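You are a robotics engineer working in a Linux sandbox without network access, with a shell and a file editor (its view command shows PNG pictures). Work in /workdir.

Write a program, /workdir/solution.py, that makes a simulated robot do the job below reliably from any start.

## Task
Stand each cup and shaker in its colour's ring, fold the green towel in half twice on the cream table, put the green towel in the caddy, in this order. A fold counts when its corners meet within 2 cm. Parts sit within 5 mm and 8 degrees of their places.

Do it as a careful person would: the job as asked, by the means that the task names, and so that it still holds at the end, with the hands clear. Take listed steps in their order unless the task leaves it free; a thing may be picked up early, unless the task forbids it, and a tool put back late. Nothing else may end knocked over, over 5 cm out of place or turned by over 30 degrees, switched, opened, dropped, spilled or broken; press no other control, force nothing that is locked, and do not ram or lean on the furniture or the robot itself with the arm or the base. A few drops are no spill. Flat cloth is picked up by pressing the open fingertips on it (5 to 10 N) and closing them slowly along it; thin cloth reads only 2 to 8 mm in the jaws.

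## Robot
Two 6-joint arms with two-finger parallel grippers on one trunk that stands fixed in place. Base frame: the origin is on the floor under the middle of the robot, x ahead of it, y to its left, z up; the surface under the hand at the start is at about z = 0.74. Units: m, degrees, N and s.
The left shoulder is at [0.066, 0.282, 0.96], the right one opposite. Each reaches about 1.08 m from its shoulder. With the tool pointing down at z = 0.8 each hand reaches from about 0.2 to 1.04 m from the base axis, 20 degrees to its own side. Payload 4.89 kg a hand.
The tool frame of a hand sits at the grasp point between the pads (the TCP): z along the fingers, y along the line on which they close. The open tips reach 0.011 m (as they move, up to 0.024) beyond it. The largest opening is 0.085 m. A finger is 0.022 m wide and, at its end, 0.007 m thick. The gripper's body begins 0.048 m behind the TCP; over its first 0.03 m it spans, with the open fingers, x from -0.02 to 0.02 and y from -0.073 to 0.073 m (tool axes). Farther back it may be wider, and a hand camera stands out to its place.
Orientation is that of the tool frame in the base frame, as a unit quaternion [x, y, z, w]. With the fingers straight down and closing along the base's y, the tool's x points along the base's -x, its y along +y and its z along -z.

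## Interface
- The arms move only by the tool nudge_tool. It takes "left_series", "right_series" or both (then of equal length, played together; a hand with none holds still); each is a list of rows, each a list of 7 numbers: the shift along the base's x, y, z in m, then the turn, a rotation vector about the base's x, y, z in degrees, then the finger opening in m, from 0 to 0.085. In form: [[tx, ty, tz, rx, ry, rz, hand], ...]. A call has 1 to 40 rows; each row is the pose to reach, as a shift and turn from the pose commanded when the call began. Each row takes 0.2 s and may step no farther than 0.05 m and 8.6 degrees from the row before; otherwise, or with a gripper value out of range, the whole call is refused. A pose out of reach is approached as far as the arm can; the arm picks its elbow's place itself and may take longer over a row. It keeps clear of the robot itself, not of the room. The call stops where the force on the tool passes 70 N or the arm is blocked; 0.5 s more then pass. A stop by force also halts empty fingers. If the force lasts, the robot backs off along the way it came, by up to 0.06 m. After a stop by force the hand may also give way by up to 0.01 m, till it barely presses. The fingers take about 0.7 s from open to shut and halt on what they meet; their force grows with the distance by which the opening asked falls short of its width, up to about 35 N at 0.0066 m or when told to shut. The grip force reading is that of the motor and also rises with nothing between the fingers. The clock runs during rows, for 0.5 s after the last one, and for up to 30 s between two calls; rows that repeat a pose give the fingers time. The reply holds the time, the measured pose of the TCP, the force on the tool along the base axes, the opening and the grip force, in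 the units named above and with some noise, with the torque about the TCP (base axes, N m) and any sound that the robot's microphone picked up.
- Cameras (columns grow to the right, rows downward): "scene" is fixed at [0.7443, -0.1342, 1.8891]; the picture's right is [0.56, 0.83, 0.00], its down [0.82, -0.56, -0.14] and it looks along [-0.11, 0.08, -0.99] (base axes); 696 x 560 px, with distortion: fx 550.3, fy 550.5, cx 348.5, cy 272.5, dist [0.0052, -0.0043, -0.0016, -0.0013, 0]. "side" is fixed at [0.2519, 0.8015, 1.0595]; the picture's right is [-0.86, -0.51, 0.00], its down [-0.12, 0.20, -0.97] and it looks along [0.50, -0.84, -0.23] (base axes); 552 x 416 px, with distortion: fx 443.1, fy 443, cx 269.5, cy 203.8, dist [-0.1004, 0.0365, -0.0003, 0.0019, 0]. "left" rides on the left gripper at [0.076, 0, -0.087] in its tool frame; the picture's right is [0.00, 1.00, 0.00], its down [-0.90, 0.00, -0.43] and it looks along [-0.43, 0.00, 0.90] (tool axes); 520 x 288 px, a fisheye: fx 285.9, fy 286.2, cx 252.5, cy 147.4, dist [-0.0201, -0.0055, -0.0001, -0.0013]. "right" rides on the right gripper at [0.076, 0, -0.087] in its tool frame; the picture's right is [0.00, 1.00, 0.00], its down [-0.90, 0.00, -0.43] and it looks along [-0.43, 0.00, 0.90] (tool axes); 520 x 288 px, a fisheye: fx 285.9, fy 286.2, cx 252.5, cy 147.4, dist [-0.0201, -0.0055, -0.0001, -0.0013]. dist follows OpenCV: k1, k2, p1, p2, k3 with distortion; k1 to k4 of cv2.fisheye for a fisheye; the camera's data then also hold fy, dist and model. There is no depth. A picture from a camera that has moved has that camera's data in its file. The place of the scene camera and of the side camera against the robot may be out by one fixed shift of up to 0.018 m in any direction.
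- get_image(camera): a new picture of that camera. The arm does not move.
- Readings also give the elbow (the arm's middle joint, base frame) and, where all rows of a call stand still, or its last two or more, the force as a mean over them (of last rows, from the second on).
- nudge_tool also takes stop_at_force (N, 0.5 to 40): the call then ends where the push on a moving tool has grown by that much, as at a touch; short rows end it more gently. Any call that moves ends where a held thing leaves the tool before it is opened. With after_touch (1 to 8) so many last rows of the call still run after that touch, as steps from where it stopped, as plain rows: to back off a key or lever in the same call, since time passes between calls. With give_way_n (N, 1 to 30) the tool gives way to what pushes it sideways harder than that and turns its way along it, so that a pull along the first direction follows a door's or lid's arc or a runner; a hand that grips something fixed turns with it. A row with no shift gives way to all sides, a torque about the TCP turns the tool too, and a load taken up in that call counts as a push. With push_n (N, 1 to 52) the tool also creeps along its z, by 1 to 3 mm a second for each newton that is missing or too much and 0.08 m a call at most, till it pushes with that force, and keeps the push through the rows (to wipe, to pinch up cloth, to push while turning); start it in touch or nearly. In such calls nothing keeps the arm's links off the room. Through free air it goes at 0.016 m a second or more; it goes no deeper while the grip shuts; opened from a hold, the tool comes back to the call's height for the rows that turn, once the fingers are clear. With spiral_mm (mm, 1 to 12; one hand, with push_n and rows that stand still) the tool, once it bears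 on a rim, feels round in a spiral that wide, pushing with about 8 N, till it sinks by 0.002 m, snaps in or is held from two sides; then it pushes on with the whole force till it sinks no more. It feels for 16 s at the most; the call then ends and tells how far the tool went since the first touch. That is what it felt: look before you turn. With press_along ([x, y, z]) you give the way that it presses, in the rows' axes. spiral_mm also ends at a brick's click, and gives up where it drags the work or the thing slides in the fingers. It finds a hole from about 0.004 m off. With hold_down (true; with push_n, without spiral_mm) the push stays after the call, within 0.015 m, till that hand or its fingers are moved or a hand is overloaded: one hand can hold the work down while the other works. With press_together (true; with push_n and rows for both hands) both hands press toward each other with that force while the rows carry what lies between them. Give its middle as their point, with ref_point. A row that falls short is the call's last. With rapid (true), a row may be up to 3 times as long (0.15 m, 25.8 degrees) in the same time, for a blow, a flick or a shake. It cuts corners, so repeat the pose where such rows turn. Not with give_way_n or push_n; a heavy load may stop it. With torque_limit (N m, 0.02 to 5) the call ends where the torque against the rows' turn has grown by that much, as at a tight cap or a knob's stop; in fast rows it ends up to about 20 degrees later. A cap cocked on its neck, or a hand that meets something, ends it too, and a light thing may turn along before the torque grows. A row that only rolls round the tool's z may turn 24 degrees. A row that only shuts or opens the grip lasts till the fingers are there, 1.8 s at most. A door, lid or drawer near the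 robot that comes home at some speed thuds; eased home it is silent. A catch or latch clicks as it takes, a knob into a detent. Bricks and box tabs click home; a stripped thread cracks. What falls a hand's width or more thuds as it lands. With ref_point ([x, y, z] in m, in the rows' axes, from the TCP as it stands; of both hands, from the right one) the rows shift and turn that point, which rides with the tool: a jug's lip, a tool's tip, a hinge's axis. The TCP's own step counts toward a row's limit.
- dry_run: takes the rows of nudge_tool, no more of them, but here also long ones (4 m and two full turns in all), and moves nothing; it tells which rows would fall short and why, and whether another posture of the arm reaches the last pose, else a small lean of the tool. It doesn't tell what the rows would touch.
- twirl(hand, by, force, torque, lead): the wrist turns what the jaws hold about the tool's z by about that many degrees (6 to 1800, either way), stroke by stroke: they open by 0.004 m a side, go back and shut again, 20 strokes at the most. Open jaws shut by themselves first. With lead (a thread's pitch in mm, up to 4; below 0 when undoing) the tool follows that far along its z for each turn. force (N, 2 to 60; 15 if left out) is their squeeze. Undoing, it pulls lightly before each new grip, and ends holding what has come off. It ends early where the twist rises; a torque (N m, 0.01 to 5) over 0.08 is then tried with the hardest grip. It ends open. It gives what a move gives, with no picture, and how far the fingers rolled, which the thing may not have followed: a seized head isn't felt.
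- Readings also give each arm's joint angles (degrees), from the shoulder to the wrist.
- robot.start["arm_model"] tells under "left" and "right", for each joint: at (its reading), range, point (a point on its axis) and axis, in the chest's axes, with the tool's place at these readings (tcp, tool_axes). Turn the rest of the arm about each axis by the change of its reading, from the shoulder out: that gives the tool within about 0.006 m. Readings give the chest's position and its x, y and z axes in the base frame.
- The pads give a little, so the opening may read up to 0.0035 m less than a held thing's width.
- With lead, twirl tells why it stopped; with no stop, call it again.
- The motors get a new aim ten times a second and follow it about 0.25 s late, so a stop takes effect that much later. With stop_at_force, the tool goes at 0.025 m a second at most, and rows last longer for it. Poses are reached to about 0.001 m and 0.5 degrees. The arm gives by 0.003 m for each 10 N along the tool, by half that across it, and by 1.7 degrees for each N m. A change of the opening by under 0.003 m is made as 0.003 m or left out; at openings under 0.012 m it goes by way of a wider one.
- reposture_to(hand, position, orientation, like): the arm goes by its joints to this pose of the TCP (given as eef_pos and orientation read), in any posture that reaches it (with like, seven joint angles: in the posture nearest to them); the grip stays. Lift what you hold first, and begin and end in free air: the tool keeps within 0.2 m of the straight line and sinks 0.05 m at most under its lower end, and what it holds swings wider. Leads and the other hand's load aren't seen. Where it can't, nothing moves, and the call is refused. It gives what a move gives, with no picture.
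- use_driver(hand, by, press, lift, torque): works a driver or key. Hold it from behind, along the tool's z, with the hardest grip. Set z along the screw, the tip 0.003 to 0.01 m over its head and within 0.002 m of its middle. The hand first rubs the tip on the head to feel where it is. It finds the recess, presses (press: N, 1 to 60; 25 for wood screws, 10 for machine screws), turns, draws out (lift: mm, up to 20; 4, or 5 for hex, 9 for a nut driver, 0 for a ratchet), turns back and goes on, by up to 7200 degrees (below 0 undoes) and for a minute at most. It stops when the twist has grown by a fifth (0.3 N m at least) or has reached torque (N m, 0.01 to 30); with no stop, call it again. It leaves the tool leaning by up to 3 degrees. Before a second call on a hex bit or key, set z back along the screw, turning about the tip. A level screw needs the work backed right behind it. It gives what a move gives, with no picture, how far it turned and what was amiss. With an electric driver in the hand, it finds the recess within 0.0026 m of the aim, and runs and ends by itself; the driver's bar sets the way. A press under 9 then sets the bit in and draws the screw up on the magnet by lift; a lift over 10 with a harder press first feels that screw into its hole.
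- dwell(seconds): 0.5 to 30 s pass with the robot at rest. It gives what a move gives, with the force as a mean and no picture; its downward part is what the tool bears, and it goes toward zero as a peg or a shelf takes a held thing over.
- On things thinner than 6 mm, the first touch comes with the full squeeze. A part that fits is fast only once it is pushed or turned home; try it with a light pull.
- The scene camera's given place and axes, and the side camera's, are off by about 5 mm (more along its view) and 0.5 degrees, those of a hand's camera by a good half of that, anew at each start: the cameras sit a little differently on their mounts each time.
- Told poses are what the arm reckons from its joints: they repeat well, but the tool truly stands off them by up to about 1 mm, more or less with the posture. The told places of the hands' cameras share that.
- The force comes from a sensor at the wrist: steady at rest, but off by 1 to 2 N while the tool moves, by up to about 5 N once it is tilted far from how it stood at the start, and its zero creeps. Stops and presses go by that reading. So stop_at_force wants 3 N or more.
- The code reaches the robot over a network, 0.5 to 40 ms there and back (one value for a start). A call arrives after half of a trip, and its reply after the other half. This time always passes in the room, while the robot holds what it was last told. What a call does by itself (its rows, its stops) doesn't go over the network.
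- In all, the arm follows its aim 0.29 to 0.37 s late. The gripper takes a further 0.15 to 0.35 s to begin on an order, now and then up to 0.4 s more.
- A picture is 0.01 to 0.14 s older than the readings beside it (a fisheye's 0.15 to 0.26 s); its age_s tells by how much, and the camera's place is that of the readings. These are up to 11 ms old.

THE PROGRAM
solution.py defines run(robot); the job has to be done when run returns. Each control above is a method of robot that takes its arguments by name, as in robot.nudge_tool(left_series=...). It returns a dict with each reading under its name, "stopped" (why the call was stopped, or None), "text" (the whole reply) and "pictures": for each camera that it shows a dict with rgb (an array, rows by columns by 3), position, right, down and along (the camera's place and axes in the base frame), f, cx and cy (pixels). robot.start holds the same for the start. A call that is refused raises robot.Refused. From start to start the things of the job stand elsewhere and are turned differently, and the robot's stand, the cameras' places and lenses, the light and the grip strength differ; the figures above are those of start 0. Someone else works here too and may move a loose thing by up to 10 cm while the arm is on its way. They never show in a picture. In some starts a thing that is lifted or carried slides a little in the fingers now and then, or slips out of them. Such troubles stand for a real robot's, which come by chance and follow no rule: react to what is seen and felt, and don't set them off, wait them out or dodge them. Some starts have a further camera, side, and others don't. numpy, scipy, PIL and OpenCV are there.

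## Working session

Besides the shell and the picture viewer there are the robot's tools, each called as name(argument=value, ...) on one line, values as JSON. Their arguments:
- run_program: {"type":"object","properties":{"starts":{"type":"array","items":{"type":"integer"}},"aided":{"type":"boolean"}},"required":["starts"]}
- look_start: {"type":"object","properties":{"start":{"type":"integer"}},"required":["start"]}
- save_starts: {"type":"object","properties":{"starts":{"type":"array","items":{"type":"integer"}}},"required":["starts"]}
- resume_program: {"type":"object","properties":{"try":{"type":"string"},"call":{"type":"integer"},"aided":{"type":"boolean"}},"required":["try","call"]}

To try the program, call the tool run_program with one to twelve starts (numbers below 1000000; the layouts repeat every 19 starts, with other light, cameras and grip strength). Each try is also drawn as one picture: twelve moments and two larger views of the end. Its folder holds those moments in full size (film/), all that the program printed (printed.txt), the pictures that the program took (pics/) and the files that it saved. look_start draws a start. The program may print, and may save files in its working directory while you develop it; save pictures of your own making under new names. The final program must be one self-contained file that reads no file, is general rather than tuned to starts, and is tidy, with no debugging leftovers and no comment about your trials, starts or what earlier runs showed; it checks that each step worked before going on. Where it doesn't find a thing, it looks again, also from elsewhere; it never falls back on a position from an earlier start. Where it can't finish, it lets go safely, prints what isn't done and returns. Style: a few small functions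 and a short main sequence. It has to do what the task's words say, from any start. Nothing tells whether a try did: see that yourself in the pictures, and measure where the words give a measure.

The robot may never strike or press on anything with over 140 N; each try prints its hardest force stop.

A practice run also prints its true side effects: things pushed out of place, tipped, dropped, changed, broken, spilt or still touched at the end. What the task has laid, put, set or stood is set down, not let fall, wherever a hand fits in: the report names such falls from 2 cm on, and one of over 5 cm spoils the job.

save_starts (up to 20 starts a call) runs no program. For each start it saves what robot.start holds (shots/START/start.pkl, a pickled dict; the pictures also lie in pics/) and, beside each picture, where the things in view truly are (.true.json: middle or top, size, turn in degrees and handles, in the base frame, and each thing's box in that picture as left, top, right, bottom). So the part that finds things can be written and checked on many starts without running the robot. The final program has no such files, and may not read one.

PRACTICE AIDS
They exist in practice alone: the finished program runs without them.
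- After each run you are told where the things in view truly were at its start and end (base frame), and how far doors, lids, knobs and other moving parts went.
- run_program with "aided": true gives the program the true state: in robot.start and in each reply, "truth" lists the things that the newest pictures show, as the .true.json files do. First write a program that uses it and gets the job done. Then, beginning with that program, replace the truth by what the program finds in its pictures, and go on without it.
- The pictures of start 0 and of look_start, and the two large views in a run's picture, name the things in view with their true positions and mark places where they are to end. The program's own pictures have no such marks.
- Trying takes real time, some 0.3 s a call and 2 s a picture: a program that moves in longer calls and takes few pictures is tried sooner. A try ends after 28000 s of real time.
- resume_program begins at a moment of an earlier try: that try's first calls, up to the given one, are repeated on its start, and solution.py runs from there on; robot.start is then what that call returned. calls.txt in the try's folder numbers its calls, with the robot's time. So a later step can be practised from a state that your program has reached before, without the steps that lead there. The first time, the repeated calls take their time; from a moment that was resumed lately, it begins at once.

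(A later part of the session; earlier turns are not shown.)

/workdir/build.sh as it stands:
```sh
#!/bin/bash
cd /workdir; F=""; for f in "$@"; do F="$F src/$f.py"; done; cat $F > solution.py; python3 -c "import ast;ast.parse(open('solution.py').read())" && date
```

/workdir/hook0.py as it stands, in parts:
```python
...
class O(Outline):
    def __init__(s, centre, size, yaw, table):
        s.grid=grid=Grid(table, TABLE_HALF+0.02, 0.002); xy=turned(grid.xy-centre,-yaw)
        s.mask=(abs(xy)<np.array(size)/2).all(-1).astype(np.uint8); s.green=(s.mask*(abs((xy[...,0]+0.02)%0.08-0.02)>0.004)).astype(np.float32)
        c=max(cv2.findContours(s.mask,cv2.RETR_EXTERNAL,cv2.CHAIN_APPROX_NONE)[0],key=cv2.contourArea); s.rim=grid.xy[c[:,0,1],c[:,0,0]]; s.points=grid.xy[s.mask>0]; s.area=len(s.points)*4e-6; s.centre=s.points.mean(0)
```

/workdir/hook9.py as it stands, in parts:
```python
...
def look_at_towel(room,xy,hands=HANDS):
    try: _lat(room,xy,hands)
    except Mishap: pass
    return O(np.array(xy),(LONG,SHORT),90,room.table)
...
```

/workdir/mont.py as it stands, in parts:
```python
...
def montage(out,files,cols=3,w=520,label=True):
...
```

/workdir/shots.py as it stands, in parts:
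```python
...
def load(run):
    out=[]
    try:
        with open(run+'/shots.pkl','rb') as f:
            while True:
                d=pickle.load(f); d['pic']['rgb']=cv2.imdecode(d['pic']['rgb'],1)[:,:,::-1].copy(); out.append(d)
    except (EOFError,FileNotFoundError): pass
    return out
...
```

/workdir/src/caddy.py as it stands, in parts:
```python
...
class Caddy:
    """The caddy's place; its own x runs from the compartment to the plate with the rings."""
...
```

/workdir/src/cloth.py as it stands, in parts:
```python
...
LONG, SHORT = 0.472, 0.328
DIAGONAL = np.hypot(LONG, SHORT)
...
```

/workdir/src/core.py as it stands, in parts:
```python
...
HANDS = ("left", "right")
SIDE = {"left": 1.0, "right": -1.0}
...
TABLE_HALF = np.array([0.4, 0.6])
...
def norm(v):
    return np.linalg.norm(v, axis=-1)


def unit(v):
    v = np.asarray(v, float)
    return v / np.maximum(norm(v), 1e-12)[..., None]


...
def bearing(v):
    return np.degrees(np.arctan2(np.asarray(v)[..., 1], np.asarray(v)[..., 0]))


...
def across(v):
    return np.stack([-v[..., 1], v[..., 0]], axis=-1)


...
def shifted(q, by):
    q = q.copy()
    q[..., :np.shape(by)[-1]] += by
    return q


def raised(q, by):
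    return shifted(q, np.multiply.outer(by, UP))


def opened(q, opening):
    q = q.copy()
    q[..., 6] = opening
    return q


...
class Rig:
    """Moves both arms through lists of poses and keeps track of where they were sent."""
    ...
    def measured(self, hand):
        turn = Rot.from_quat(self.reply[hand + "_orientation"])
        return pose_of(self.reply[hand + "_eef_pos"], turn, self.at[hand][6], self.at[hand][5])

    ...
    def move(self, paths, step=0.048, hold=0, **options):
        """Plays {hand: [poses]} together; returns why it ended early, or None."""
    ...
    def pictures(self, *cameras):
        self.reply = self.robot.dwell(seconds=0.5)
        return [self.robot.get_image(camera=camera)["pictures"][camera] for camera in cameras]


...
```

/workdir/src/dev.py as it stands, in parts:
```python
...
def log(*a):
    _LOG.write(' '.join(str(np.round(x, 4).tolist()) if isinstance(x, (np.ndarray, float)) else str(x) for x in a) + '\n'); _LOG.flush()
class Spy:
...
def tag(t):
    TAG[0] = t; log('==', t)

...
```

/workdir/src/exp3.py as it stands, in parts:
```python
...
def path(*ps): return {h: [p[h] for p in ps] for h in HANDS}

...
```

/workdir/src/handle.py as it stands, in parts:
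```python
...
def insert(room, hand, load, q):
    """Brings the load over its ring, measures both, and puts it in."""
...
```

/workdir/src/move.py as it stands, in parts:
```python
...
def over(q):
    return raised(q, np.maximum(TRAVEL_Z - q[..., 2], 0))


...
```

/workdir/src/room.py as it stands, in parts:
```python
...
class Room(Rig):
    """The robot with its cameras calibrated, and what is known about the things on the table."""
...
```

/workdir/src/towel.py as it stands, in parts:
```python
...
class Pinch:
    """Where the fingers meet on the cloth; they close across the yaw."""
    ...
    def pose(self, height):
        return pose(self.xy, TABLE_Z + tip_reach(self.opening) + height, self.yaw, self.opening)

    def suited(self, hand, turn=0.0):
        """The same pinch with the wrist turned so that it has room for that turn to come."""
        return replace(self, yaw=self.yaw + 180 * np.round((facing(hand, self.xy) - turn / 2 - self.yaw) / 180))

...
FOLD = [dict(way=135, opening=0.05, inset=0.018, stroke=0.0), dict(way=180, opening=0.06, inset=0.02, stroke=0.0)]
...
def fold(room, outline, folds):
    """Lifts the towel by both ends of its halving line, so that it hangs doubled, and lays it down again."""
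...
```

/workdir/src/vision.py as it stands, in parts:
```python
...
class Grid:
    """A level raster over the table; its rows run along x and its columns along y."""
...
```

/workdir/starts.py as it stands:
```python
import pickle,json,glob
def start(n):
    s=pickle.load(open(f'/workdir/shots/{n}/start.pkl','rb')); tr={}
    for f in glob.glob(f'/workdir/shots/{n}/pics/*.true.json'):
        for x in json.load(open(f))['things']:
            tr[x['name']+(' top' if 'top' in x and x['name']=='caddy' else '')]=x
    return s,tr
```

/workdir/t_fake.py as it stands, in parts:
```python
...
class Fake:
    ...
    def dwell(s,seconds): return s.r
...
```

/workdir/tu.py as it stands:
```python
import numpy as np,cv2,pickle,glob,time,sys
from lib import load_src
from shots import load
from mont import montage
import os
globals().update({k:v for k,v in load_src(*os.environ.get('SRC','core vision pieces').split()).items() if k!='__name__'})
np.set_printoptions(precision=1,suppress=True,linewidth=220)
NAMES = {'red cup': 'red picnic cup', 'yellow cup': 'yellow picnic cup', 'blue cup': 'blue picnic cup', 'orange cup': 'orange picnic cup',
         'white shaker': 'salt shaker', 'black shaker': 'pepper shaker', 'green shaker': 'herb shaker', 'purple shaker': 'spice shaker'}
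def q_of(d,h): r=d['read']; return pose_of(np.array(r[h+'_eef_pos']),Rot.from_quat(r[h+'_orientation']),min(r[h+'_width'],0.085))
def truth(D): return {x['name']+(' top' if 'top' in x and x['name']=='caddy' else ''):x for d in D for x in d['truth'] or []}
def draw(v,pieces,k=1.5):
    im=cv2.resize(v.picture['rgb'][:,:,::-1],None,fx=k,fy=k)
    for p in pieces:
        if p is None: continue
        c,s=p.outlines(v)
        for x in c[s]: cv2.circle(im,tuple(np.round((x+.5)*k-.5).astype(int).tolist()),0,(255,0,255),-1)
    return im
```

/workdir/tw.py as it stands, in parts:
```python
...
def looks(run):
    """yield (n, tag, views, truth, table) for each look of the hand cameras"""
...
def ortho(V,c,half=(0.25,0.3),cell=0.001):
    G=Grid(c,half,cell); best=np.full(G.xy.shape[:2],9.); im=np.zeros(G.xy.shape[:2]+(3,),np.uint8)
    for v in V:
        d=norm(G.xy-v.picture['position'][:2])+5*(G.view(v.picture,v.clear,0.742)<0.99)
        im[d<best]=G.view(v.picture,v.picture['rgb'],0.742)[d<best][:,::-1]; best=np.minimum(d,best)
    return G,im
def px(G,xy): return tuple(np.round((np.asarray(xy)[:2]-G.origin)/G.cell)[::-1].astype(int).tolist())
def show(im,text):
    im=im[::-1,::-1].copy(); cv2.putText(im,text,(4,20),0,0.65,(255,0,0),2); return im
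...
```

```bash
cd /workdir; cat > src/res.py <<'E'

# ---- resumed experiments
def tc3(room): return np.array(room.robot.truth['green towel']['own_corners'])
def tc(room): return tc3(room)[:, :2]
def errs(c): return np.round(1e3 * (norm(c - np.roll(c, -1, 0)) - (LONG, SHORT, LONG, SHORT))).tolist(), np.round(1e3 * (norm(c[:2] - c[2:]) - DIAGONAL)).tolist()
def resumed(robot, run):
    room = Room.__new__(Room); Rig.__init__(room, Spy(robot))
    room.table, room.white, room.mount = pickle.load(open(f'/workdir/runs/{run}/room.pkl', 'rb'))
    pickle.dump((room.table, room.white, room.mount), open('room.pkl', 'wb'))
    room.grid = Grid(room.table, TABLE_HALF + 0.02, 0.005); room.board = room.towel = np.zeros(room.grid.xy.shape[:2], bool)
    room.loose, room.placed, room.caddy = {}, set(), Caddy(room.table + (0.065, -0.39), 0.0)
    return room
def peek(room, t, *cams):
    tag('T ' + t); room.pictures(*(cams or ('scene',))); c = tc3(room); log('PEEK', t, *errs(c[:, :2])); return c[:, :2]
E
cat > src/p1.py <<'E'
def touch(room, spots, n=4.0):
    room.move({h: [opened(over(room.at[h]), p.opening), p.pose(0.02)] for h, p in spots.items()})
    room.move({h: [p.pose(0.002)] for h, p in spots.items()}, step=0.01)
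    room.move({h: [room.at[h]] for h in spots}, push_n=n, hold=3)
    for h in spots: room.at[h] = room.measured(h)
def run(robot):
    room = resumed(robot, '015_start18'); c = peek(room, 'start')
    for i, j in ((0, 2), (3, 1)):
        d = {h: unit(unit(c[k] - c[k - 1]) + unit(c[k] - c[(k + 1) % 4])) for h, k in (('left', i), ('right', j))}
        spots = {h: Pinch(c[k] - 0.035 * d[h], bearing(-d[h]), 0.0).suited(h) for h, k in (('left', i), ('right', j))}
        touch(room, spots)
        for _ in range(3):
            room.move({h: [shifted(room.at[h], 0.008 * d[h])] for h in HANDS}, step=0.004, push_n=4)
            for h in HANDS: room.at[h] = room.measured(h)
        peek(room, 'slid', *HANDS)
        room.move({h: [raised(room.at[h], 0.08)] for h in HANDS})
        c = peek(room, 'lifted')
    look_at_towel(room, c.mean(0)); room.robot.dwell(seconds=0.5)
E
cat > /tmp/mk.py <<'E'
import sys; sys.path.insert(0,'/workdir')
import os; os.chdir('/workdir')
from tw import *
for r in sys.argv[1:]: next(looks('runs/'+r))
E
python3 /tmp/mk.py 015_start18; ./build.sh core vision pieces caddy move plan room handle cloth towel dev res p1
```

```text
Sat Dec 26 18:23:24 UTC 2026
```

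resume_program(try="015_start18", call=82, aided=true)

```text
start 18: the program ran to its end; ended at 187 s after 31 calls; force stops 0; side effects: none; picture: runs/016_start18/film.png
truly, at the start (base frame, m): red picnic cup middle [0.792, 0.348, 0.783], turned -86.0 degrees; yellow picnic cup middle [0.622, 0.336, 0.783], turned -86.0 degrees; blue picnic cup middle [0.877, 0.354, 0.783], turned -86.0 degrees; orange picnic cup middle [0.714, 0.37, 0.783], turned 17.0 degrees; salt shaker middle [0.885, 0.179, 0.756], turned 6.0 degrees; pepper shaker middle [0.853, 0.285, 0.784], turned -85.0 degrees; herb shaker middle [0.603, 0.238, 0.784], turned -141.0 degrees; spice shaker middle [0.775, 0.257, 0.784], turned 176.0 degrees; green towel middle [0.729, -0.004, 0.762], its own corners [[0.798, 0.04, 0.766], [0.796, -0.101, 0.743], [0.74, -0.066, 0.791], [0.713, 0.144, 0.741]], 23% lying open; cream table top [0.639, -0.089, 0.74], turned 90.0 degrees; caddy top [0.642, -0.479, 0.746], turned -90.0 degrees; cup board middle [0.753, 0.305, 0.744], turned -86.0 degrees; caddy middle [0.704, -0.479, 0.758], turned -90.0 degrees; green outlet valve middle [0.689, 0.615, 0.757], turned -90.0 degrees; chrome valve cover middle [0.759, 0.615, 0.759], turned -90.0 degrees
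truly, at the end (base frame, m): red picnic cup middle [0.792, 0.348, 0.783], turned -86.0 degrees; yellow picnic cup middle [0.622, 0.336, 0.783], turned -86.0 degrees; blue picnic cup middle [0.877, 0.354, 0.783], turned -86.0 degrees; orange picnic cup middle [0.714, 0.37, 0.783], turned 17.0 degrees; salt shaker middle [0.885, 0.179, 0.756], turned 6.0 degrees; pepper shaker middle [0.853, 0.285, 0.784], turned -85.0 degrees; herb shaker middle [0.603, 0.238, 0.784], turned -141.0 degrees; spice shaker middle [0.775, 0.257, 0.784], turned 176.0 degrees; green towel middle [0.575, -0.032, 0.741], its own corners [[0.728, 0.205, 0.756], [0.748, -0.265, 0.741], [0.413, -0.275, 0.741], [0.403, 0.2, 0.741]], 100% lying open; cream table top [0.639, -0.089, 0.74], turned 90.0 degrees; caddy top [0.642, -0.479, 0.746], turned -90.0 degrees; cup board middle [0.753, 0.305, 0.744], turned -86.0 degrees; caddy middle [0.704, -0.479, 0.758], turned -90.0 degrees
```

```bash
cd /workdir; cut -c1-230 runs/016_start18/log.txt | sed 's/stopped in row/SR/'; HALF=0.3 python3 tw.py 3 620 "'left' in cams" '016_start18'
```

```text
== T start
#1 dwell t=151.9 real=636 {'seconds': 0.5}  | l [0.5501, 0.1308, 1.0598] F[-0.7, 0.1, -0.6] w0.0851 | r [0.5496, -0.2088, 1.0598] F[-0.1, -0.4, 0.2] w0.0851
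#2 pic scene T start [[0.728, 0.186, 0.763], [0.737, -0.272, 0.741], [0.418, -0.281, 0.741], [0.413, 0.194, 0.741]] 0.95
PEEK start [-14.0, -9.0, 3.0, -13.0] [-14.0, -7.0]
#3 nudge t=158.2 real=649   | l [0.7033, 0.162, 0.7841] F[-0.4, -0.4, 0.2] w0.0000 | r [0.4418, -0.2561, 0.7845] F[-0.1, 0.0, 0.5] w0.0000
#4 nudge t=159.2 real=652   | l [0.7032, 0.1611, 0.7666] F[-0.4, 0.0, 0.1] w0.0000 | r [0.4422, -0.2559, 0.766] F[-0.2, 0.4, 0.5] w0.0000
#5 nudge t=160.6 real=659 {'push_n': 4.0}  | l [0.7031, 0.1608, 0.7653] F[-0.9, -0.3, 4.7] w0.0000 | r [0.4422, -0.2558, 0.7654] F[-0.5, -0.2, 3.7] w0.0000
#6 nudge t=161.6 real=664 {'push_n': 4}  | l [0.709, 0.1665, 0.7654] F[-1.4, -1.5, 2.9] w0.0000 | r [0.4373, -0.2611, 0.7654] F[0.5, 1.1, 3.3] w0.0000
#7 nudge t=162.6 real=669 {'push_n': 4}  | l [0.7142, 0.1712, 0.7653] F[-1.7, -2.2, 4.6] w0.0000 | r [0.4313, -0.2671, 0.7654] F[1.4, 1.8, 5.5] w0.0000
#8 nudge t=163.6 real=675 {'push_n': 4}  | l [0.7197, 0.1767, 0.7651] F[-1.8, -1.4, 4.5] w0.0000 | r [0.426, -0.2726, 0.7653] F[1.9, 2.4, 5.5] w0.0000
== T slid
#9 dwell t=164.6 real=679 {'seconds': 0.5}  | l [0.7197, 0.1767, 0.7651] F[-2.1, -1.5, 5.0] w0.0000 | r [0.426, -0.2726, 0.7653] F[1.9, 2.3, 5.5] w0.0000
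#10 pic left T slid [[0.745, 0.192, 0.766], [0.734, -0.26, 0.741], [0.403, -0.293, 0.741], [0.427, 0.175, 0.741]] 0.89
#11 pic right T slid [[0.745, 0.192, 0.766], [0.734, -0.26, 0.741], [0.403, -0.293, 0.741], [0.427, 0.175, 0.741]] 0.89
PEEK slid [-20.0, 5.0, -3.0, -10.0] [19.0, -42.0]
#12 nudge t=165.8 real=687   | l [0.7204, 0.1776, 0.8433] F[0.7, 0.1, -1.0] w0.0000 | r [0.4259, -0.2734, 0.844] F[0.2, -0.4, -0.6] w0.0000
== T lifted
#13 dwell t=166.8 real=689 {'seconds': 0.5}  | l [0.7202, 0.1776, 0.8435] F[0.0, -0.3, 0.0] w0.0000 | r [0.4257, -0.2733, 0.8442] F[-0.2, -0.2, -0.6] w0.0000
#14 pic scene T lifted [[0.739, 0.191, 0.763], [0.736, -0.262, 0.741], [0.409, -0.274, 0.741], [0.428, 0.178, 0.741]] 0.9
PEEK lifted [-19.0, -1.0, -20.0, -17.0] [-5.0, -38.0]
#15 nudge t=170.8 real=699   | l [0.4525, 0.1532, 0.7849] F[0.1, -0.1, 0.1] w0.0000 | r [0.7109, -0.2373, 0.7843] F[-0.4, -0.2, 0.5] w0.0000
#16 nudge t=171.9 real=703   | l [0.453, 0.153, 0.7663] F[-0.1, -0.1, 0.1] w0.0000 | r [0.7105, -0.2378, 0.7658] F[-0.2, 0.1, 0.9] w0.0000
#17 nudge t=173.3 real=710 {'push_n': 4.0}  | l [0.4532, 0.1531, 0.7658] F[0.0, -0.3, 3.1] w0.0000 | r [0.7104, -0.2377, 0.7652] F[-0.8, -0.4, 4.7] w0.0000
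#18 nudge t=174.3 real=715 {'push_n': 4}  | l [0.4474, 0.1589, 0.7658] F[0.5, -0.3, 1.9] w0.0000 | r [0.7163, -0.2433, 0.7653] F[-0.5, 0.3, 2.6] w0.0000
#19 nudge t=175.3 real=720 {'push_n': 4}  | l [0.442, 0.1642, 0.7656] F[0.6, -1.3, 6.0] w0.0000 | r [0.7218, -0.2482, 0.7653] F[-1.2, 0.5, 3.3] w0.0000
#20 nudge t=176.3 real=725 {'push_n': 4}  | l [0.436, 0.17, 0.7657] F[0.8, -1.0, 3.2] w0.0000 | r [0.7278, -0.2542, 0.7652] F[-1.3, 0.9, 4.7] w0.0000
== T slid
#21 dwell t=177.3 real=731 {'seconds': 0.5}  | l [0.436, 0.17, 0.7657] F[0.7, -1.4, 2.9] w0.0000 | r [0.728, -0.2542, 0.7652] F[-1.4, 0.6, 4.7] w0.0000
#22 pic left T slid [[0.74, 0.195, 0.755], [0.754, -0.279, 0.741], [0.417, -0.28, 0.741], [0.411, 0.197, 0.742]] 1.0
#23 pic right T slid [[0.74, 0.195, 0.755], [0.754, -0.279, 0.741], [0.417, -0.28, 0.741], [0.411, 0.197, 0.742]] 1.0
PEEK slid [2.0, 9.0, 5.0, 1.0] [-0.0, 12.0]
#24 nudge t=178.4 real=739   | l [0.436, 0.1708, 0.8439] F[0.5, 0.3, -0.6] w0.0000 | r [0.7276, -0.2545, 0.8427] F[-0.7, -0.4, -0.3] w0.0000
== T lifted
#25 dwell t=179.5 real=741 {'seconds': 0.5}  | l [0.4356, 0.1709, 0.8443] F[-0.4, -0.2, -0.5] w0.0000 | r [0.7277, -0.2545, 0.8438] F[-0.3, -0.3, 0.2] w0.0000
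#26 pic scene T lifted [[0.728, 0.205, 0.756], [0.748, -0.265, 0.741], [0.413, -0.275, 0.741], [0.403, 0.2, 0.741]] 1.0
PEEK lifted [-2.0, 7.0, 3.0, -3.0] [-1.0, 4.0]
#27 nudge t=184.7 real=752   | l [0.5727, 0.1358, 1.06] F[0.0, 0.4, -0.4] w0.0851 | r [0.5731, -0.2038, 1.0605] F[-0.1, 0.0, 0.1] w0.0851
#28 dwell t=185.8 real=754 {'seconds': 0.5}  | l [0.5727, 0.1358, 1.06] F[0.0, 0.2, -0.6] w0.0851 | r [0.5732, -0.2036, 1.0605] F[0.3, 0.0, 0.1] w0.0851
#29 pic left T lifted [[0.728, 0.205, 0.756], [0.748, -0.265, 0.741], [0.413, -0.275, 0.741], [0.403, 0.2, 0.741]] 1.0
#30 pic right T lifted [[0.728, 0.205, 0.756], [0.748, -0.265, 0.741], [0.413, -0.275, 0.741], [0.403, 0.2, 0.741]] 1.0
#31 dwell t=187.1 real=759 {'seconds': 0.5}  | l [0.5727, 0.1358, 1.06] F[0.0, 0.1, -0.3] w0.0851 | r [0.5732, -0.2036, 1.0605] F[0.1, -0.4, 0.2] w0.0851
3
```

View /workdir/v/o.png

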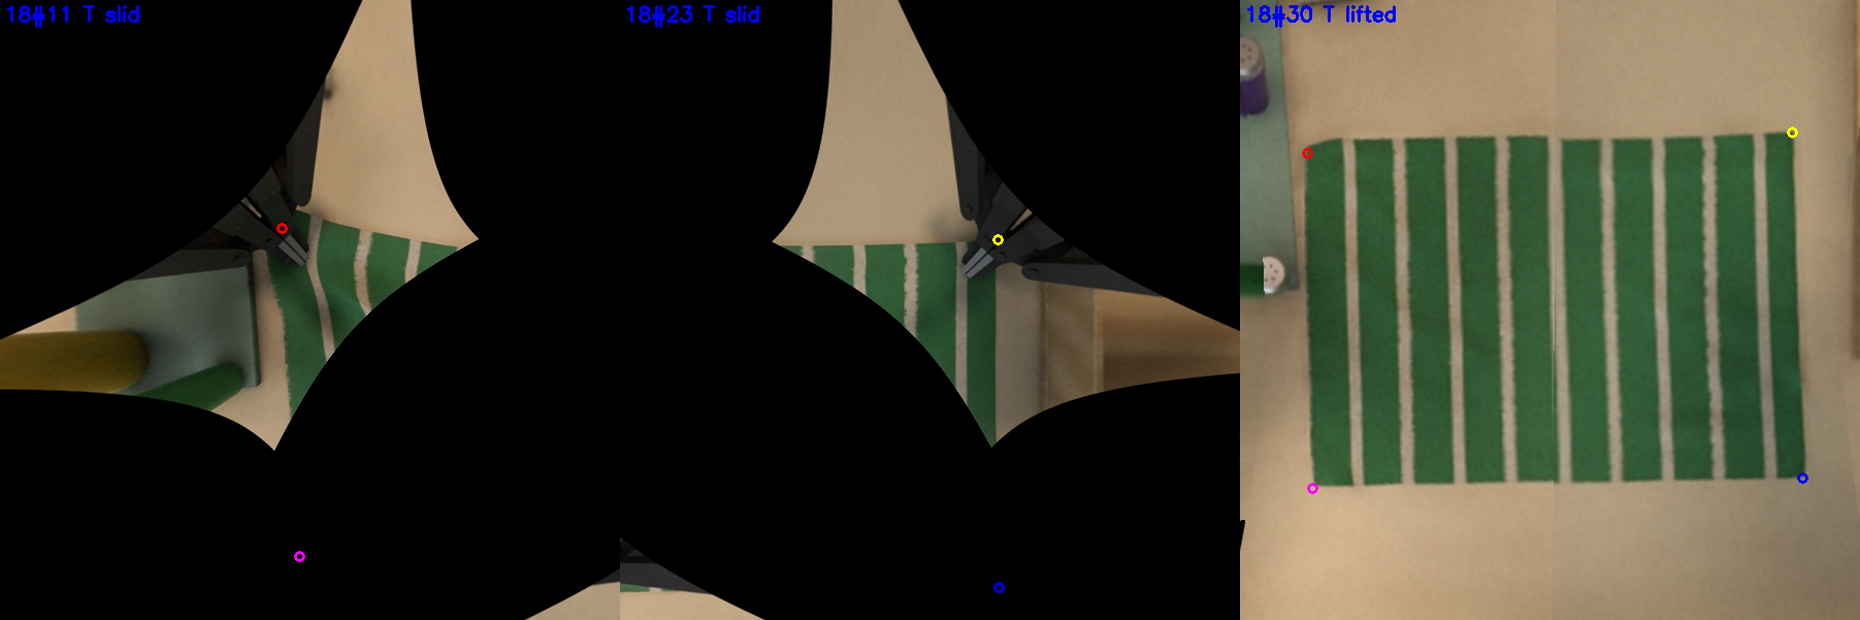

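```bash
cd /workdir; tail -2 runs/016_start18/calls.txt; cat >> src/res.py <<'E'
def touch(room, spots, n=4.0, floor=0.002):
    room.move({h: [opened(over(room.at[h]), p.opening), p.pose(0.03)] for h, p in spots.items()})
    room.move({h: [p.pose(floor)] for h, p in spots.items()}, step=0.012)
    slide(room, {h: np.zeros(2) for h in spots}, n, 3)
def slide(room, by, n=4.0, hold=0):
    room.move({h: [shifted(room.at[h], d)] for h, d in by.items()}, step=0.005, push_n=n, hold=hold)
    for h in by: room.at[h] = room.measured(h)
def lift(room, hands=HANDS, by=0.08): room.move({h: [raised(room.at[h], by)] for h in hands})
def pairs(c): return np.round(1e3 * np.array([c[0] - c[1], c[3] - c[2]]).ravel())
E
cat > src/p2.py <<'E'
def run(robot):
    room = resumed(robot, '015_start18'); c = peek(room, 'start')
    d = unit(unit(c[0] - c[3]) + unit(c[0] - c[1]))
    touch(room, {'left': Pinch(c[0] - 0.035 * d, bearing(-d), 0.0).suited('left'), 'right': Pinch(c[0] - 0.19 * d, 0, 0.0)}, 3)
    room.move({'left': [shifted(room.at['left'], 0.05 * d)]}, step=0.005, push_n=2); room.at['left'] = room.measured('left')
    lift(room); c = peek(room, 'wiped', 'left')
    o = look_at_towel(room, c.mean(0)); FOLD[0].update(way=315, opening=0.04)
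    tag('T fold'); spot = fold(room, o, 0); tag('T folded'); o = look_at_towel(room, spot); c = tc(room); log('FOLD1', pairs(c))
    out = unit(c.mean(0) - o.centre); side = across(out) * np.sign(across(out)[1])
    spots = {h: Pinch(o.centre + SIDE[h] * 0.12 * side - 0.04 * out, bearing(out), 0.0).suited(h) for h in HANDS}
    touch(room, spots, 3, 0.004); slide(room, {h: -0.025 * out for h in HANDS}, 3); lift(room, by=0.02)
    c2 = peek(room, 'back'); log('MOVED', np.round((c2 - c) @ out * 1e3), pairs(c2))
    spots = {h: Pinch(o.centre + SIDE[h] * 0.12 * side + 0.05 * out, bearing(out), 0.0).suited(h) for h in HANDS}
    touch(room, spots, 3, 0.004); slide(room, {h: 0.025 * out for h in HANDS}, 3); lift(room, by=0.02)
    tag('T forth'); o = look_at_towel(room, spot); c3 = tc(room); log('MOVED', np.round((c3 - c2) @ out * 1e3), pairs(c3)); room.robot.dwell(seconds=0.5)
E
./build.sh core vision pieces caddy move plan room handle cloth towel dev res p2
```

```text
112 185.8 s get_image
113 187.1 s dwell
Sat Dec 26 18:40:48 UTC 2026
```

resume_program(try="016_start18", call=113, aided=true)

```text
start 18: the program ran to its end; ended at 275 s after 51 calls; force stops 0; side effects: none; picture: runs/017_start18/film.png
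truly, at the start (base frame, m): red picnic cup middle [0.792, 0.348, 0.783], turned -86.0 degrees; yellow picnic cup middle [0.622, 0.336, 0.783], turned -86.0 degrees; blue picnic cup middle [0.877, 0.354, 0.783], turned -86.0 degrees; orange picnic cup middle [0.714, 0.37, 0.783], turned 17.0 degrees; salt shaker middle [0.885, 0.179, 0.756], turned 6.0 degrees; pepper shaker middle [0.853, 0.285, 0.784], turned -85.0 degrees; herb shaker middle [0.603, 0.238, 0.784], turned -141.0 degrees; spice shaker middle [0.775, 0.257, 0.784], turned 176.0 degrees; green towel middle [0.729, -0.004, 0.762], its own corners [[0.798, 0.04, 0.766], [0.796, -0.101, 0.743], [0.74, -0.066, 0.791], [0.713, 0.144, 0.741]], 23% lying open; cream table top [0.639, -0.089, 0.74], turned 90.0 degrees; caddy top [0.642, -0.479, 0.746], turned -90.0 degrees; cup board middle [0.753, 0.305, 0.744], turned -86.0 degrees; caddy middle [0.704, -0.479, 0.758], turned -90.0 degrees; green outlet valve middle [0.689, 0.615, 0.757], turned -90.0 degrees; chrome valve cover middle [0.759, 0.615, 0.759], turned -90.0 degrees
truly, at the end (base frame, m): red picnic cup middle [0.793, 0.353, 0.783], turned -85.0 degrees; yellow picnic cup middle [0.624, 0.339, 0.783], turned -85.0 degrees; blue picnic cup middle [0.878, 0.36, 0.783], turned -85.0 degrees; orange picnic cup middle [0.715, 0.375, 0.783], turned 17.0 degrees; salt shaker middle [0.885, 0.179, 0.756], turned 6.0 degrees; pepper shaker middle [0.855, 0.291, 0.784], turned -85.0 degrees; herb shaker middle [0.606, 0.241, 0.784], turned -140.0 degrees; spice shaker middle [0.778, 0.262, 0.784], turned 177.0 degrees; green towel middle [0.447, -0.05, 0.743], its own corners [[0.485, 0.154, 0.753], [0.478, 0.147, 0.741], [0.25, -0.1, 0.741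], [0.25, -0.081, 0.741]], 52% lying open; cream table top [0.639, -0.089, 0.74], turned 90.0 degrees; caddy top [0.642, -0.479, 0.746], turned -90.0 degrees
```

```bash
cd /workdir; cut -c1-200 runs/017_start18/log.txt | sed 's/stopped in row/SR/'; HALF=0.26 python3 tw.py 3 620 "'right' in cams" '017_start18'
```

```text
== T start
#1 dwell t=188.1 real=110 {'seconds': 0.5}  | l [0.5725, 0.1357, 1.0601] F[0.0, 0.2, -0.3] w0.0851 | r [0.5735, -0.2036, 1.0606] F[0.4, -0.2, 0.2] w0.0851
#2 pic scene T start [[0.728, 0.205, 0.756], [0.748, -0.265, 0.741], [0.413, -0.275, 0.741], [0.403, 0.2, 0.741]] 1.0
PEEK start [-2.0, 7.0, 3.0, -3.0] [-1.0, 4.0]
#3 nudge t=194.4 real=123   | l [0.7035, 0.18, 0.7943] F[-0.4, -0.1, 0.2] w0.0000 | r [0.5974, 0.0671, 0.795] F[-0.6, -0.3, 0.4] w0.0000
#4 nudge t=195.6 real=125   | l [0.704, 0.1799, 0.7666] F[-0.7, -0.8, 0.3] w0.0000 | r [0.5974, 0.0669, 0.7655] F[-0.2, 0.0, 0.8] w0.0000
#5 nudge t=197.0 real=132 {'push_n': 3}  | l [0.7042, 0.1797, 0.7654] F[-0.8, -0.3, 3.9] w0.0000 | r [0.5974, 0.0669, 0.765] F[-0.1, -0.6, 3.2] w0.0000
#6 nudge t=199.6 real=146 {'push_n': 2}  | l [0.7386, 0.2158, 0.7659] F[-0.8, -2.5, 2.8] w0.0000
#7 nudge t=200.8 real=153   | l [0.738, 0.2161, 0.8444] F[-0.5, 0.4, -0.8] w0.0000 | r [0.5972, 0.0663, 0.844] F[-0.7, 0.0, 0.2] w0.0000
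== T wiped
#8 dwell t=201.8 real=155 {'seconds': 0.5}  | l [0.7381, 0.2163, 0.8447] F[-0.4, 0.5, -1.1] w0.0000 | r [0.5975, 0.0664, 0.8438] F[-0.1, -0.4, 0.4] w0.0000
#9 pic left T wiped [[0.741, 0.215, 0.754], [0.755, -0.249, 0.741], [0.419, -0.265, 0.741], [0.423, 0.21, 0.741]] 0.97
PEEK wiped [-8.0, 8.0, 3.0, -10.0] [3.0, -8.0]
#10 nudge t=207.2 real=165   | l [0.5847, 0.1481, 1.0605] F[0.1, -0.7, -0.7] w0.0847 | r [0.5849, -0.1925, 1.0593] F[0.3, 0.3, 0.1] w0.0851
#11 dwell t=208.3 real=167 {'seconds': 0.5}  | l [0.5849, 0.1481, 1.0604] F[0.1, -0.3, -0.9] w0.0847 | r [0.5848, -0.1924, 1.0592] F[0.1, 0.3, 0.2] w0.0851
#12 pic left T wiped [[0.741, 0.215, 0.754], [0.755, -0.249, 0.741], [0.419, -0.265, 0.741], [0.423, 0.21, 0.741]] 0.97
#13 pic right T wiped [[0.741, 0.215, 0.754], [0.755, -0.249, 0.741], [0.419, -0.265, 0.741], [0.423, 0.21, 0.741]] 0.97
== T fold
#14 nudge t=213.2 real=176   | l [0.7238, -0.0191, 0.9031] F[-0.7, 0.7, -0.3] w0.0399 | r [0.4357, -0.0334, 0.9029] F[0.1, -0.3, 0.3] w0.0399
#15 nudge t=214.6 real=178   | l [0.7242, -0.0188, 0.8083] F[-0.3, -0.7, 0.3] w0.0399 | r [0.4359, -0.0334, 0.8079] F[0.0, 0.0, 0.6] w0.0399
#16 nudge t=217.3 real=185 {'stop_at_force': 5} SR 9 (left hand): the force on the tool changed by as much as was asked; the c | l [0.7239, -0.0189, 0.7644] F[0.1, 0.0, 0.3] w0.0399 | r [0
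#17 nudge t=218.2 real=189   | l [0.7244, -0.0192, 0.7642] F[-0.8, 0.0, 2.4] w0.0399 | r [0.4365, -0.0331, 0.7637] F[-0.7, -1.3, 5.5] w0.0403
#18 nudge t=219.0 real=192   | l [0.7243, -0.0191, 0.764] F[-0.2, -0.4, 5.0] w0.0399 | r [0.4365, -0.0332, 0.7638] F[-0.6, -1.2, 5.1] w0.0403
#19 nudge t=219.8 real=195   | l [0.7243, -0.0192, 0.764] F[-0.3, -0.2, 4.7] w0.0399 | r [0.4365, -0.0331, 0.7637] F[-1.7, -1.6, 7.8] w0.0403
#20 nudge t=224.2 real=211   | l [0.7246, -0.0186, 0.7657] F[-1.3, 0.7, 5.1] w0.0024 | r [0.436, -0.0328, 0.7656] F[0.5, -1.1, 4.6] w0.0021
#21 nudge t=225.0 real=214   | l [0.7239, -0.0181, 0.7771] F[-0.5, 0.5, -0.3] w0.0024 | r [0.4361, -0.033, 0.7779] F[0.1, -0.1, 0.1] w0.0021
#22 nudge t=226.6 real=221   | l [0.7239, -0.0185, 0.9759] F[-0.1, 0.3, -1.0] w0.0024 | r [0.4356, -0.0336, 0.9764] F[0.0, -0.2, -0.6] w0.0021
#23 nudge t=229.7 real=233   | l [0.43, 0.1727, 1.0364] F[-0.8, -0.3, -0.5] w0.0024 | r [0.2265, -0.0306, 1.0353] F[0.2, 0.3, 0.1] w0.0021
#24 nudge t=231.2 real=239   | l [0.4855, 0.1162, 0.9564] F[-0.5, -0.1, -0.4] w0.0024 | r [0.282, -0.0869, 0.9563] F[0.0, 0.6, 0.0] w0.0021
#25 nudge t=233.9 real=252   | l [0.581, 0.0212, 0.8203] F[2.2, 0.1, -0.7] w0.0024 | r [0.3776, -0.1822, 0.8208] F[-1.6, 0.3, 0.4] w0.0021
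#26 nudge t=235.9 real=261   | l [0.6326, -0.0295, 0.7752] F[0.9, -0.4, -0.3] w0.0024 | r [0.4279, -0.2328, 0.7755] F[-1.7, 1.1, 0.9] w0.0021
#27 nudge t=237.6 real=266 {'stop_at_force': 8}  | l [0.6326, -0.0295, 0.7741] F[1.8, 0.0, -0.1] w0.0024 | r [0.429, -0.233, 0.7745] F[-1.8, 0.9, 1.0] w0.0021
#28 nudge t=238.8 real=272   | l [0.6326, -0.0296, 0.774] F[2.1, 0.3, -0.1] w0.0203 | r [0.429, -0.233, 0.7745] F[-1.8, 0.7, 1.4] w0.0199
#29 nudge t=240.2 real=277   | l [0.633, -0.0297, 0.8936] F[1.1, 0.3, -1.2] w0.0203 | r [0.4286, -0.233, 0.8947] F[-1.4, 0.6, 0.5] w0.0199
== T folded
#30 nudge t=244.6 real=283   | l [0.4837, 0.0918, 1.0321] F[0.7, -0.3, -0.1] w0.0731 | r [0.4462, -0.2234, 1.0323] F[-0.1, -0.1, -0.1] w0.0735
#31 nudge t=246.0 real=285   | l [0.45, 0.1181, 1.0598] F[-0.3, -0.2, -0.4] w0.0851 | r [0.4503, -0.2213, 1.0599] F[-0.1, -0.2, 0.0] w0.0847
#32 dwell t=247.1 real=286 {'seconds': 0.5}  | l [0.4499, 0.1182, 1.06] F[0.0, 0.2, 0.2] w0.0851 | r [0.45, -0.2213, 1.06] F[-0.2, 0.3, 0.0] w0.0847
#33 pic left T folded [[0.485, 0.154, 0.753], [0.479, 0.147, 0.741], [0.249, -0.101, 0.741], [0.25, -0.082, 0.741]] 0.52
#34 pic right T folded [[0.485, 0.154, 0.753], [0.479, 0.147, 0.741], [0.249, -0.101, 0.741], [0.25, -0.082, 0.741]] 0.52
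FOLD1 [6.0, 7.0, 1.0, 19.0]
#35 nudge t=253.5 real=297   | l [0.5586, 0.0083, 0.7947] F[-0.9, 0.0, 0.4] w0.0000 | r [0.3911, -0.1637, 0.7946] F[0.0, 0.1, 0.5] w0.0000
#36 nudge t=254.7 real=299   | l [0.5584, 0.0086, 0.7687] F[-0.5, 0.5, 0.4] w0.0000 | r [0.391, -0.1637, 0.7688] F[0.3, 0.2, 0.8] w0.0000
#37 nudge t=256.1 real=304 {'push_n': 3}  | l [0.5588, 0.0084, 0.7661] F[-0.4, 0.7, 3.0] w0.0000 | r [0.3911, -0.1637, 0.7661] F[0.2, 0.1, 1.6] w0.0000
#38 nudge t=257.8 real=310 {'push_n': 3}  | l [0.5767, -0.0087, 0.766] F[-1.7, 1.5, 3.2] w0.0000 | r [0.4083, -0.1802, 0.7656] F[-1.3, 1.0, 4.1] w0.0000
#39 nudge t=258.6 real=313   | l [0.5764, -0.0084, 0.7845] F[-0.6, -0.4, -1.3] w0.0000 | r [0.4089, -0.1812, 0.7851] F[0.0, 0.2, -0.1] w0.0000
== T back
#40 dwell t=259.6 real=315 {'seconds': 0.5}  | l [0.5763, -0.0086, 0.7847] F[-0.3, -0.2, -0.9] w0.0000 | r [0.4088, -0.1811, 0.7852] F[-0.1, 0.0, 0.1] w0.0000
#41 pic scene T back [[0.503, 0.138, 0.753], [0.496, 0.13, 0.741], [0.266, -0.117, 0.741], [0.267, -0.098, 0.741]] 0.51
PEEK back [-461.0, 10.0, -453.0, 6.0] [-227.0, -252.0]
MOVED [-24.0, -24.0, -23.0, -23.0] [7.0, 8.0, 1.0, 19.0]
#42 nudge t=261.8 real=319   | l [0.4947, 0.0709, 0.7947] F[0.2, -0.2, -0.7] w0.0000 | r [0.3266, -0.0999, 0.7941] F[0.2, 0.4, 0.6] w0.0000
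#43 nudge t=263.0 real=321   | l [0.4947, 0.0708, 0.7683] F[0.1, 0.0, -0.4] w0.0000 | r [0.3264, -0.1006, 0.7683] F[0.4, 0.3, 0.8] w0.0000
#44 nudge t=264.4 real=325 {'push_n': 3}  | l [0.4951, 0.0707, 0.7659] F[-1.3, 1.0, 5.1] w0.0000 | r [0.3267, -0.1006, 0.7674] F[-0.2, 0.0, 0.7] w0.0000
#45 nudge t=266.1 real=332 {'push_n': 3}  | l [0.4769, 0.0875, 0.766] F[0.3, -0.6, 2.2] w0.0000 | r [0.3087, -0.0829, 0.7661] F[1.1, -0.6, 2.8] w0.0000
#46 nudge t=266.9 real=335   | l [0.4765, 0.0892, 0.7844] F[-0.6, 0.3, -0.9] w0.0000 | r [0.308, -0.0827, 0.7852] F[0.1, 0.5, 0.1] w0.0000
== T forth
#47 nudge t=272.5 real=342   | l [0.4502, 0.1179, 1.0608] F[-0.6, 0.2, -0.6] w0.0851 | r [0.4503, -0.2207, 1.0598] F[-0.4, 0.3, -0.5] w0.0851
#48 dwell t=273.5 real=343 {'seconds': 0.5}  | l [0.4502, 0.118, 1.0604] F[-0.4, 0.1, -0.6] w0.0851 | r [0.4506, -0.2207, 1.0596] F[-0.4, 0.4, -0.1] w0.0851
#49 pic left T forth [[0.485, 0.154, 0.753], [0.478, 0.147, 0.741], [0.25, -0.1, 0.741], [0.25, -0.081, 0.741]] 0.52
#50 pic right T forth [[0.485, 0.154, 0.753], [0.478, 0.147, 0.741], [0.25, -0.1, 0.741], [0.25, -0.081, 0.741]] 0.52
MOVED [24.0, 25.0, 23.0, 24.0] [7.0, 7.0, 0.0, 19.0]
#51 dwell t=274.8 real=348 {'seconds': 0.5}  | l [0.4502, 0.118, 1.0604] F[-0.7, 0.0, -0.5] w0.0851 | r [0.4506, -0.2207, 1.0596] F[-0.1, 0.4, 0.3] w0.0851
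3
```

View /workdir/v/o.png

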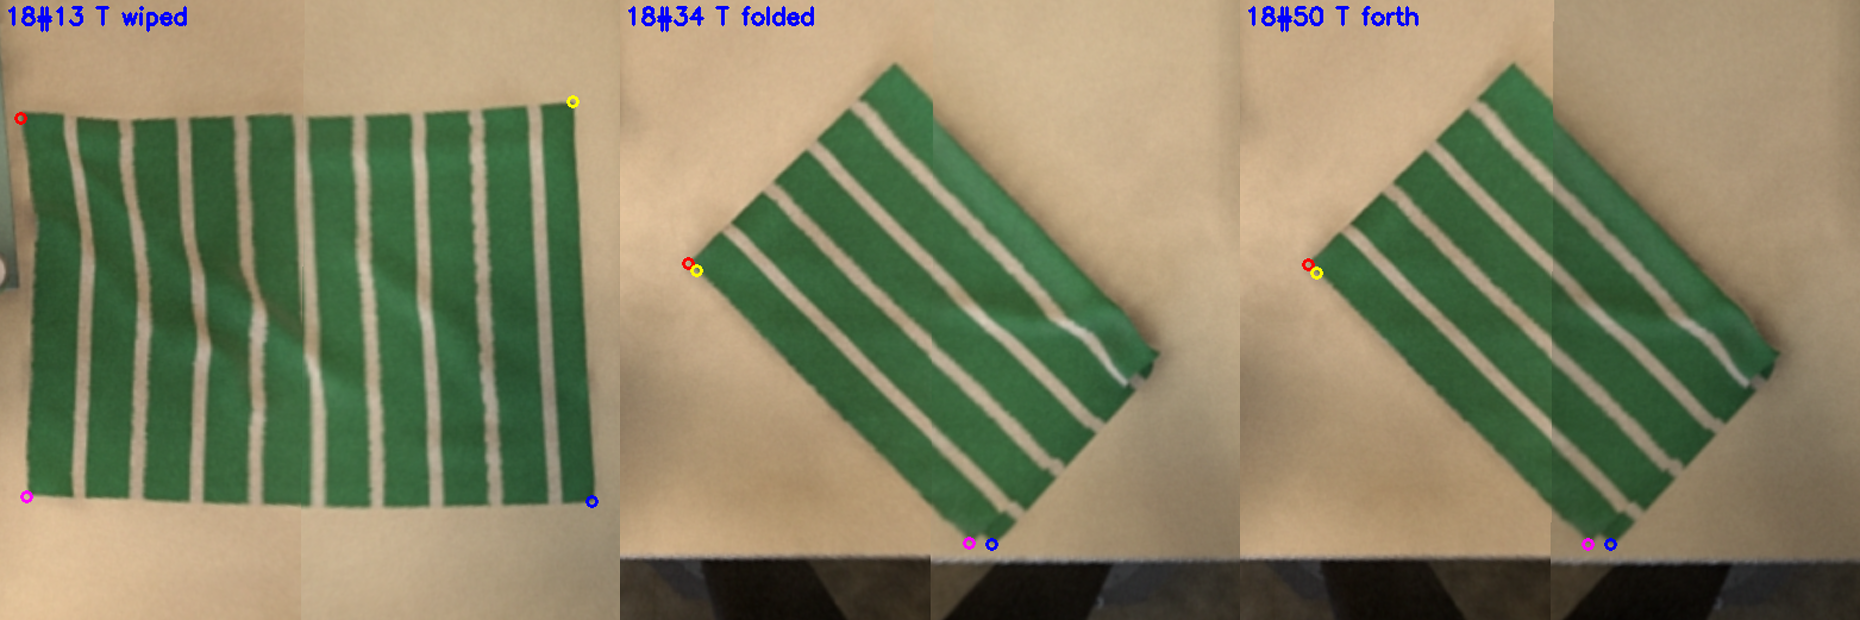

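```bash
cd /workdir; cat > t_trail.py <<'E'
from tw import *
ims=[]
for run in sorted(sum((glob.glob('runs/'+g) for g in sys.argv[1:]),[])):
    for n,tag,cams,views,tr,T in looks(run):
        if 'take_tail' in tag:
            t=tr.get('green towel'); V=views(); c=np.array(t['own_corners'])
            G,im=ortho(V,(c[:,:2].max(0)+c[:,:2].min(0))/2,(0.16,0.3))
            for k,p in enumerate(c): cv2.circle(im,px(G,p),5,[(0,0,255),(0,255,255),(255,0,0),(255,0,255)][k],2)
            ims.append(show(im,f"{run[5:]} z{np.round((c[:,2]-.74)*1e3).astype(int).tolist()}")); break
montage('v/o.png',ims,4,490)
E
python3 t_trail.py '014_*' '015_*'
```

```text
(no output)
```

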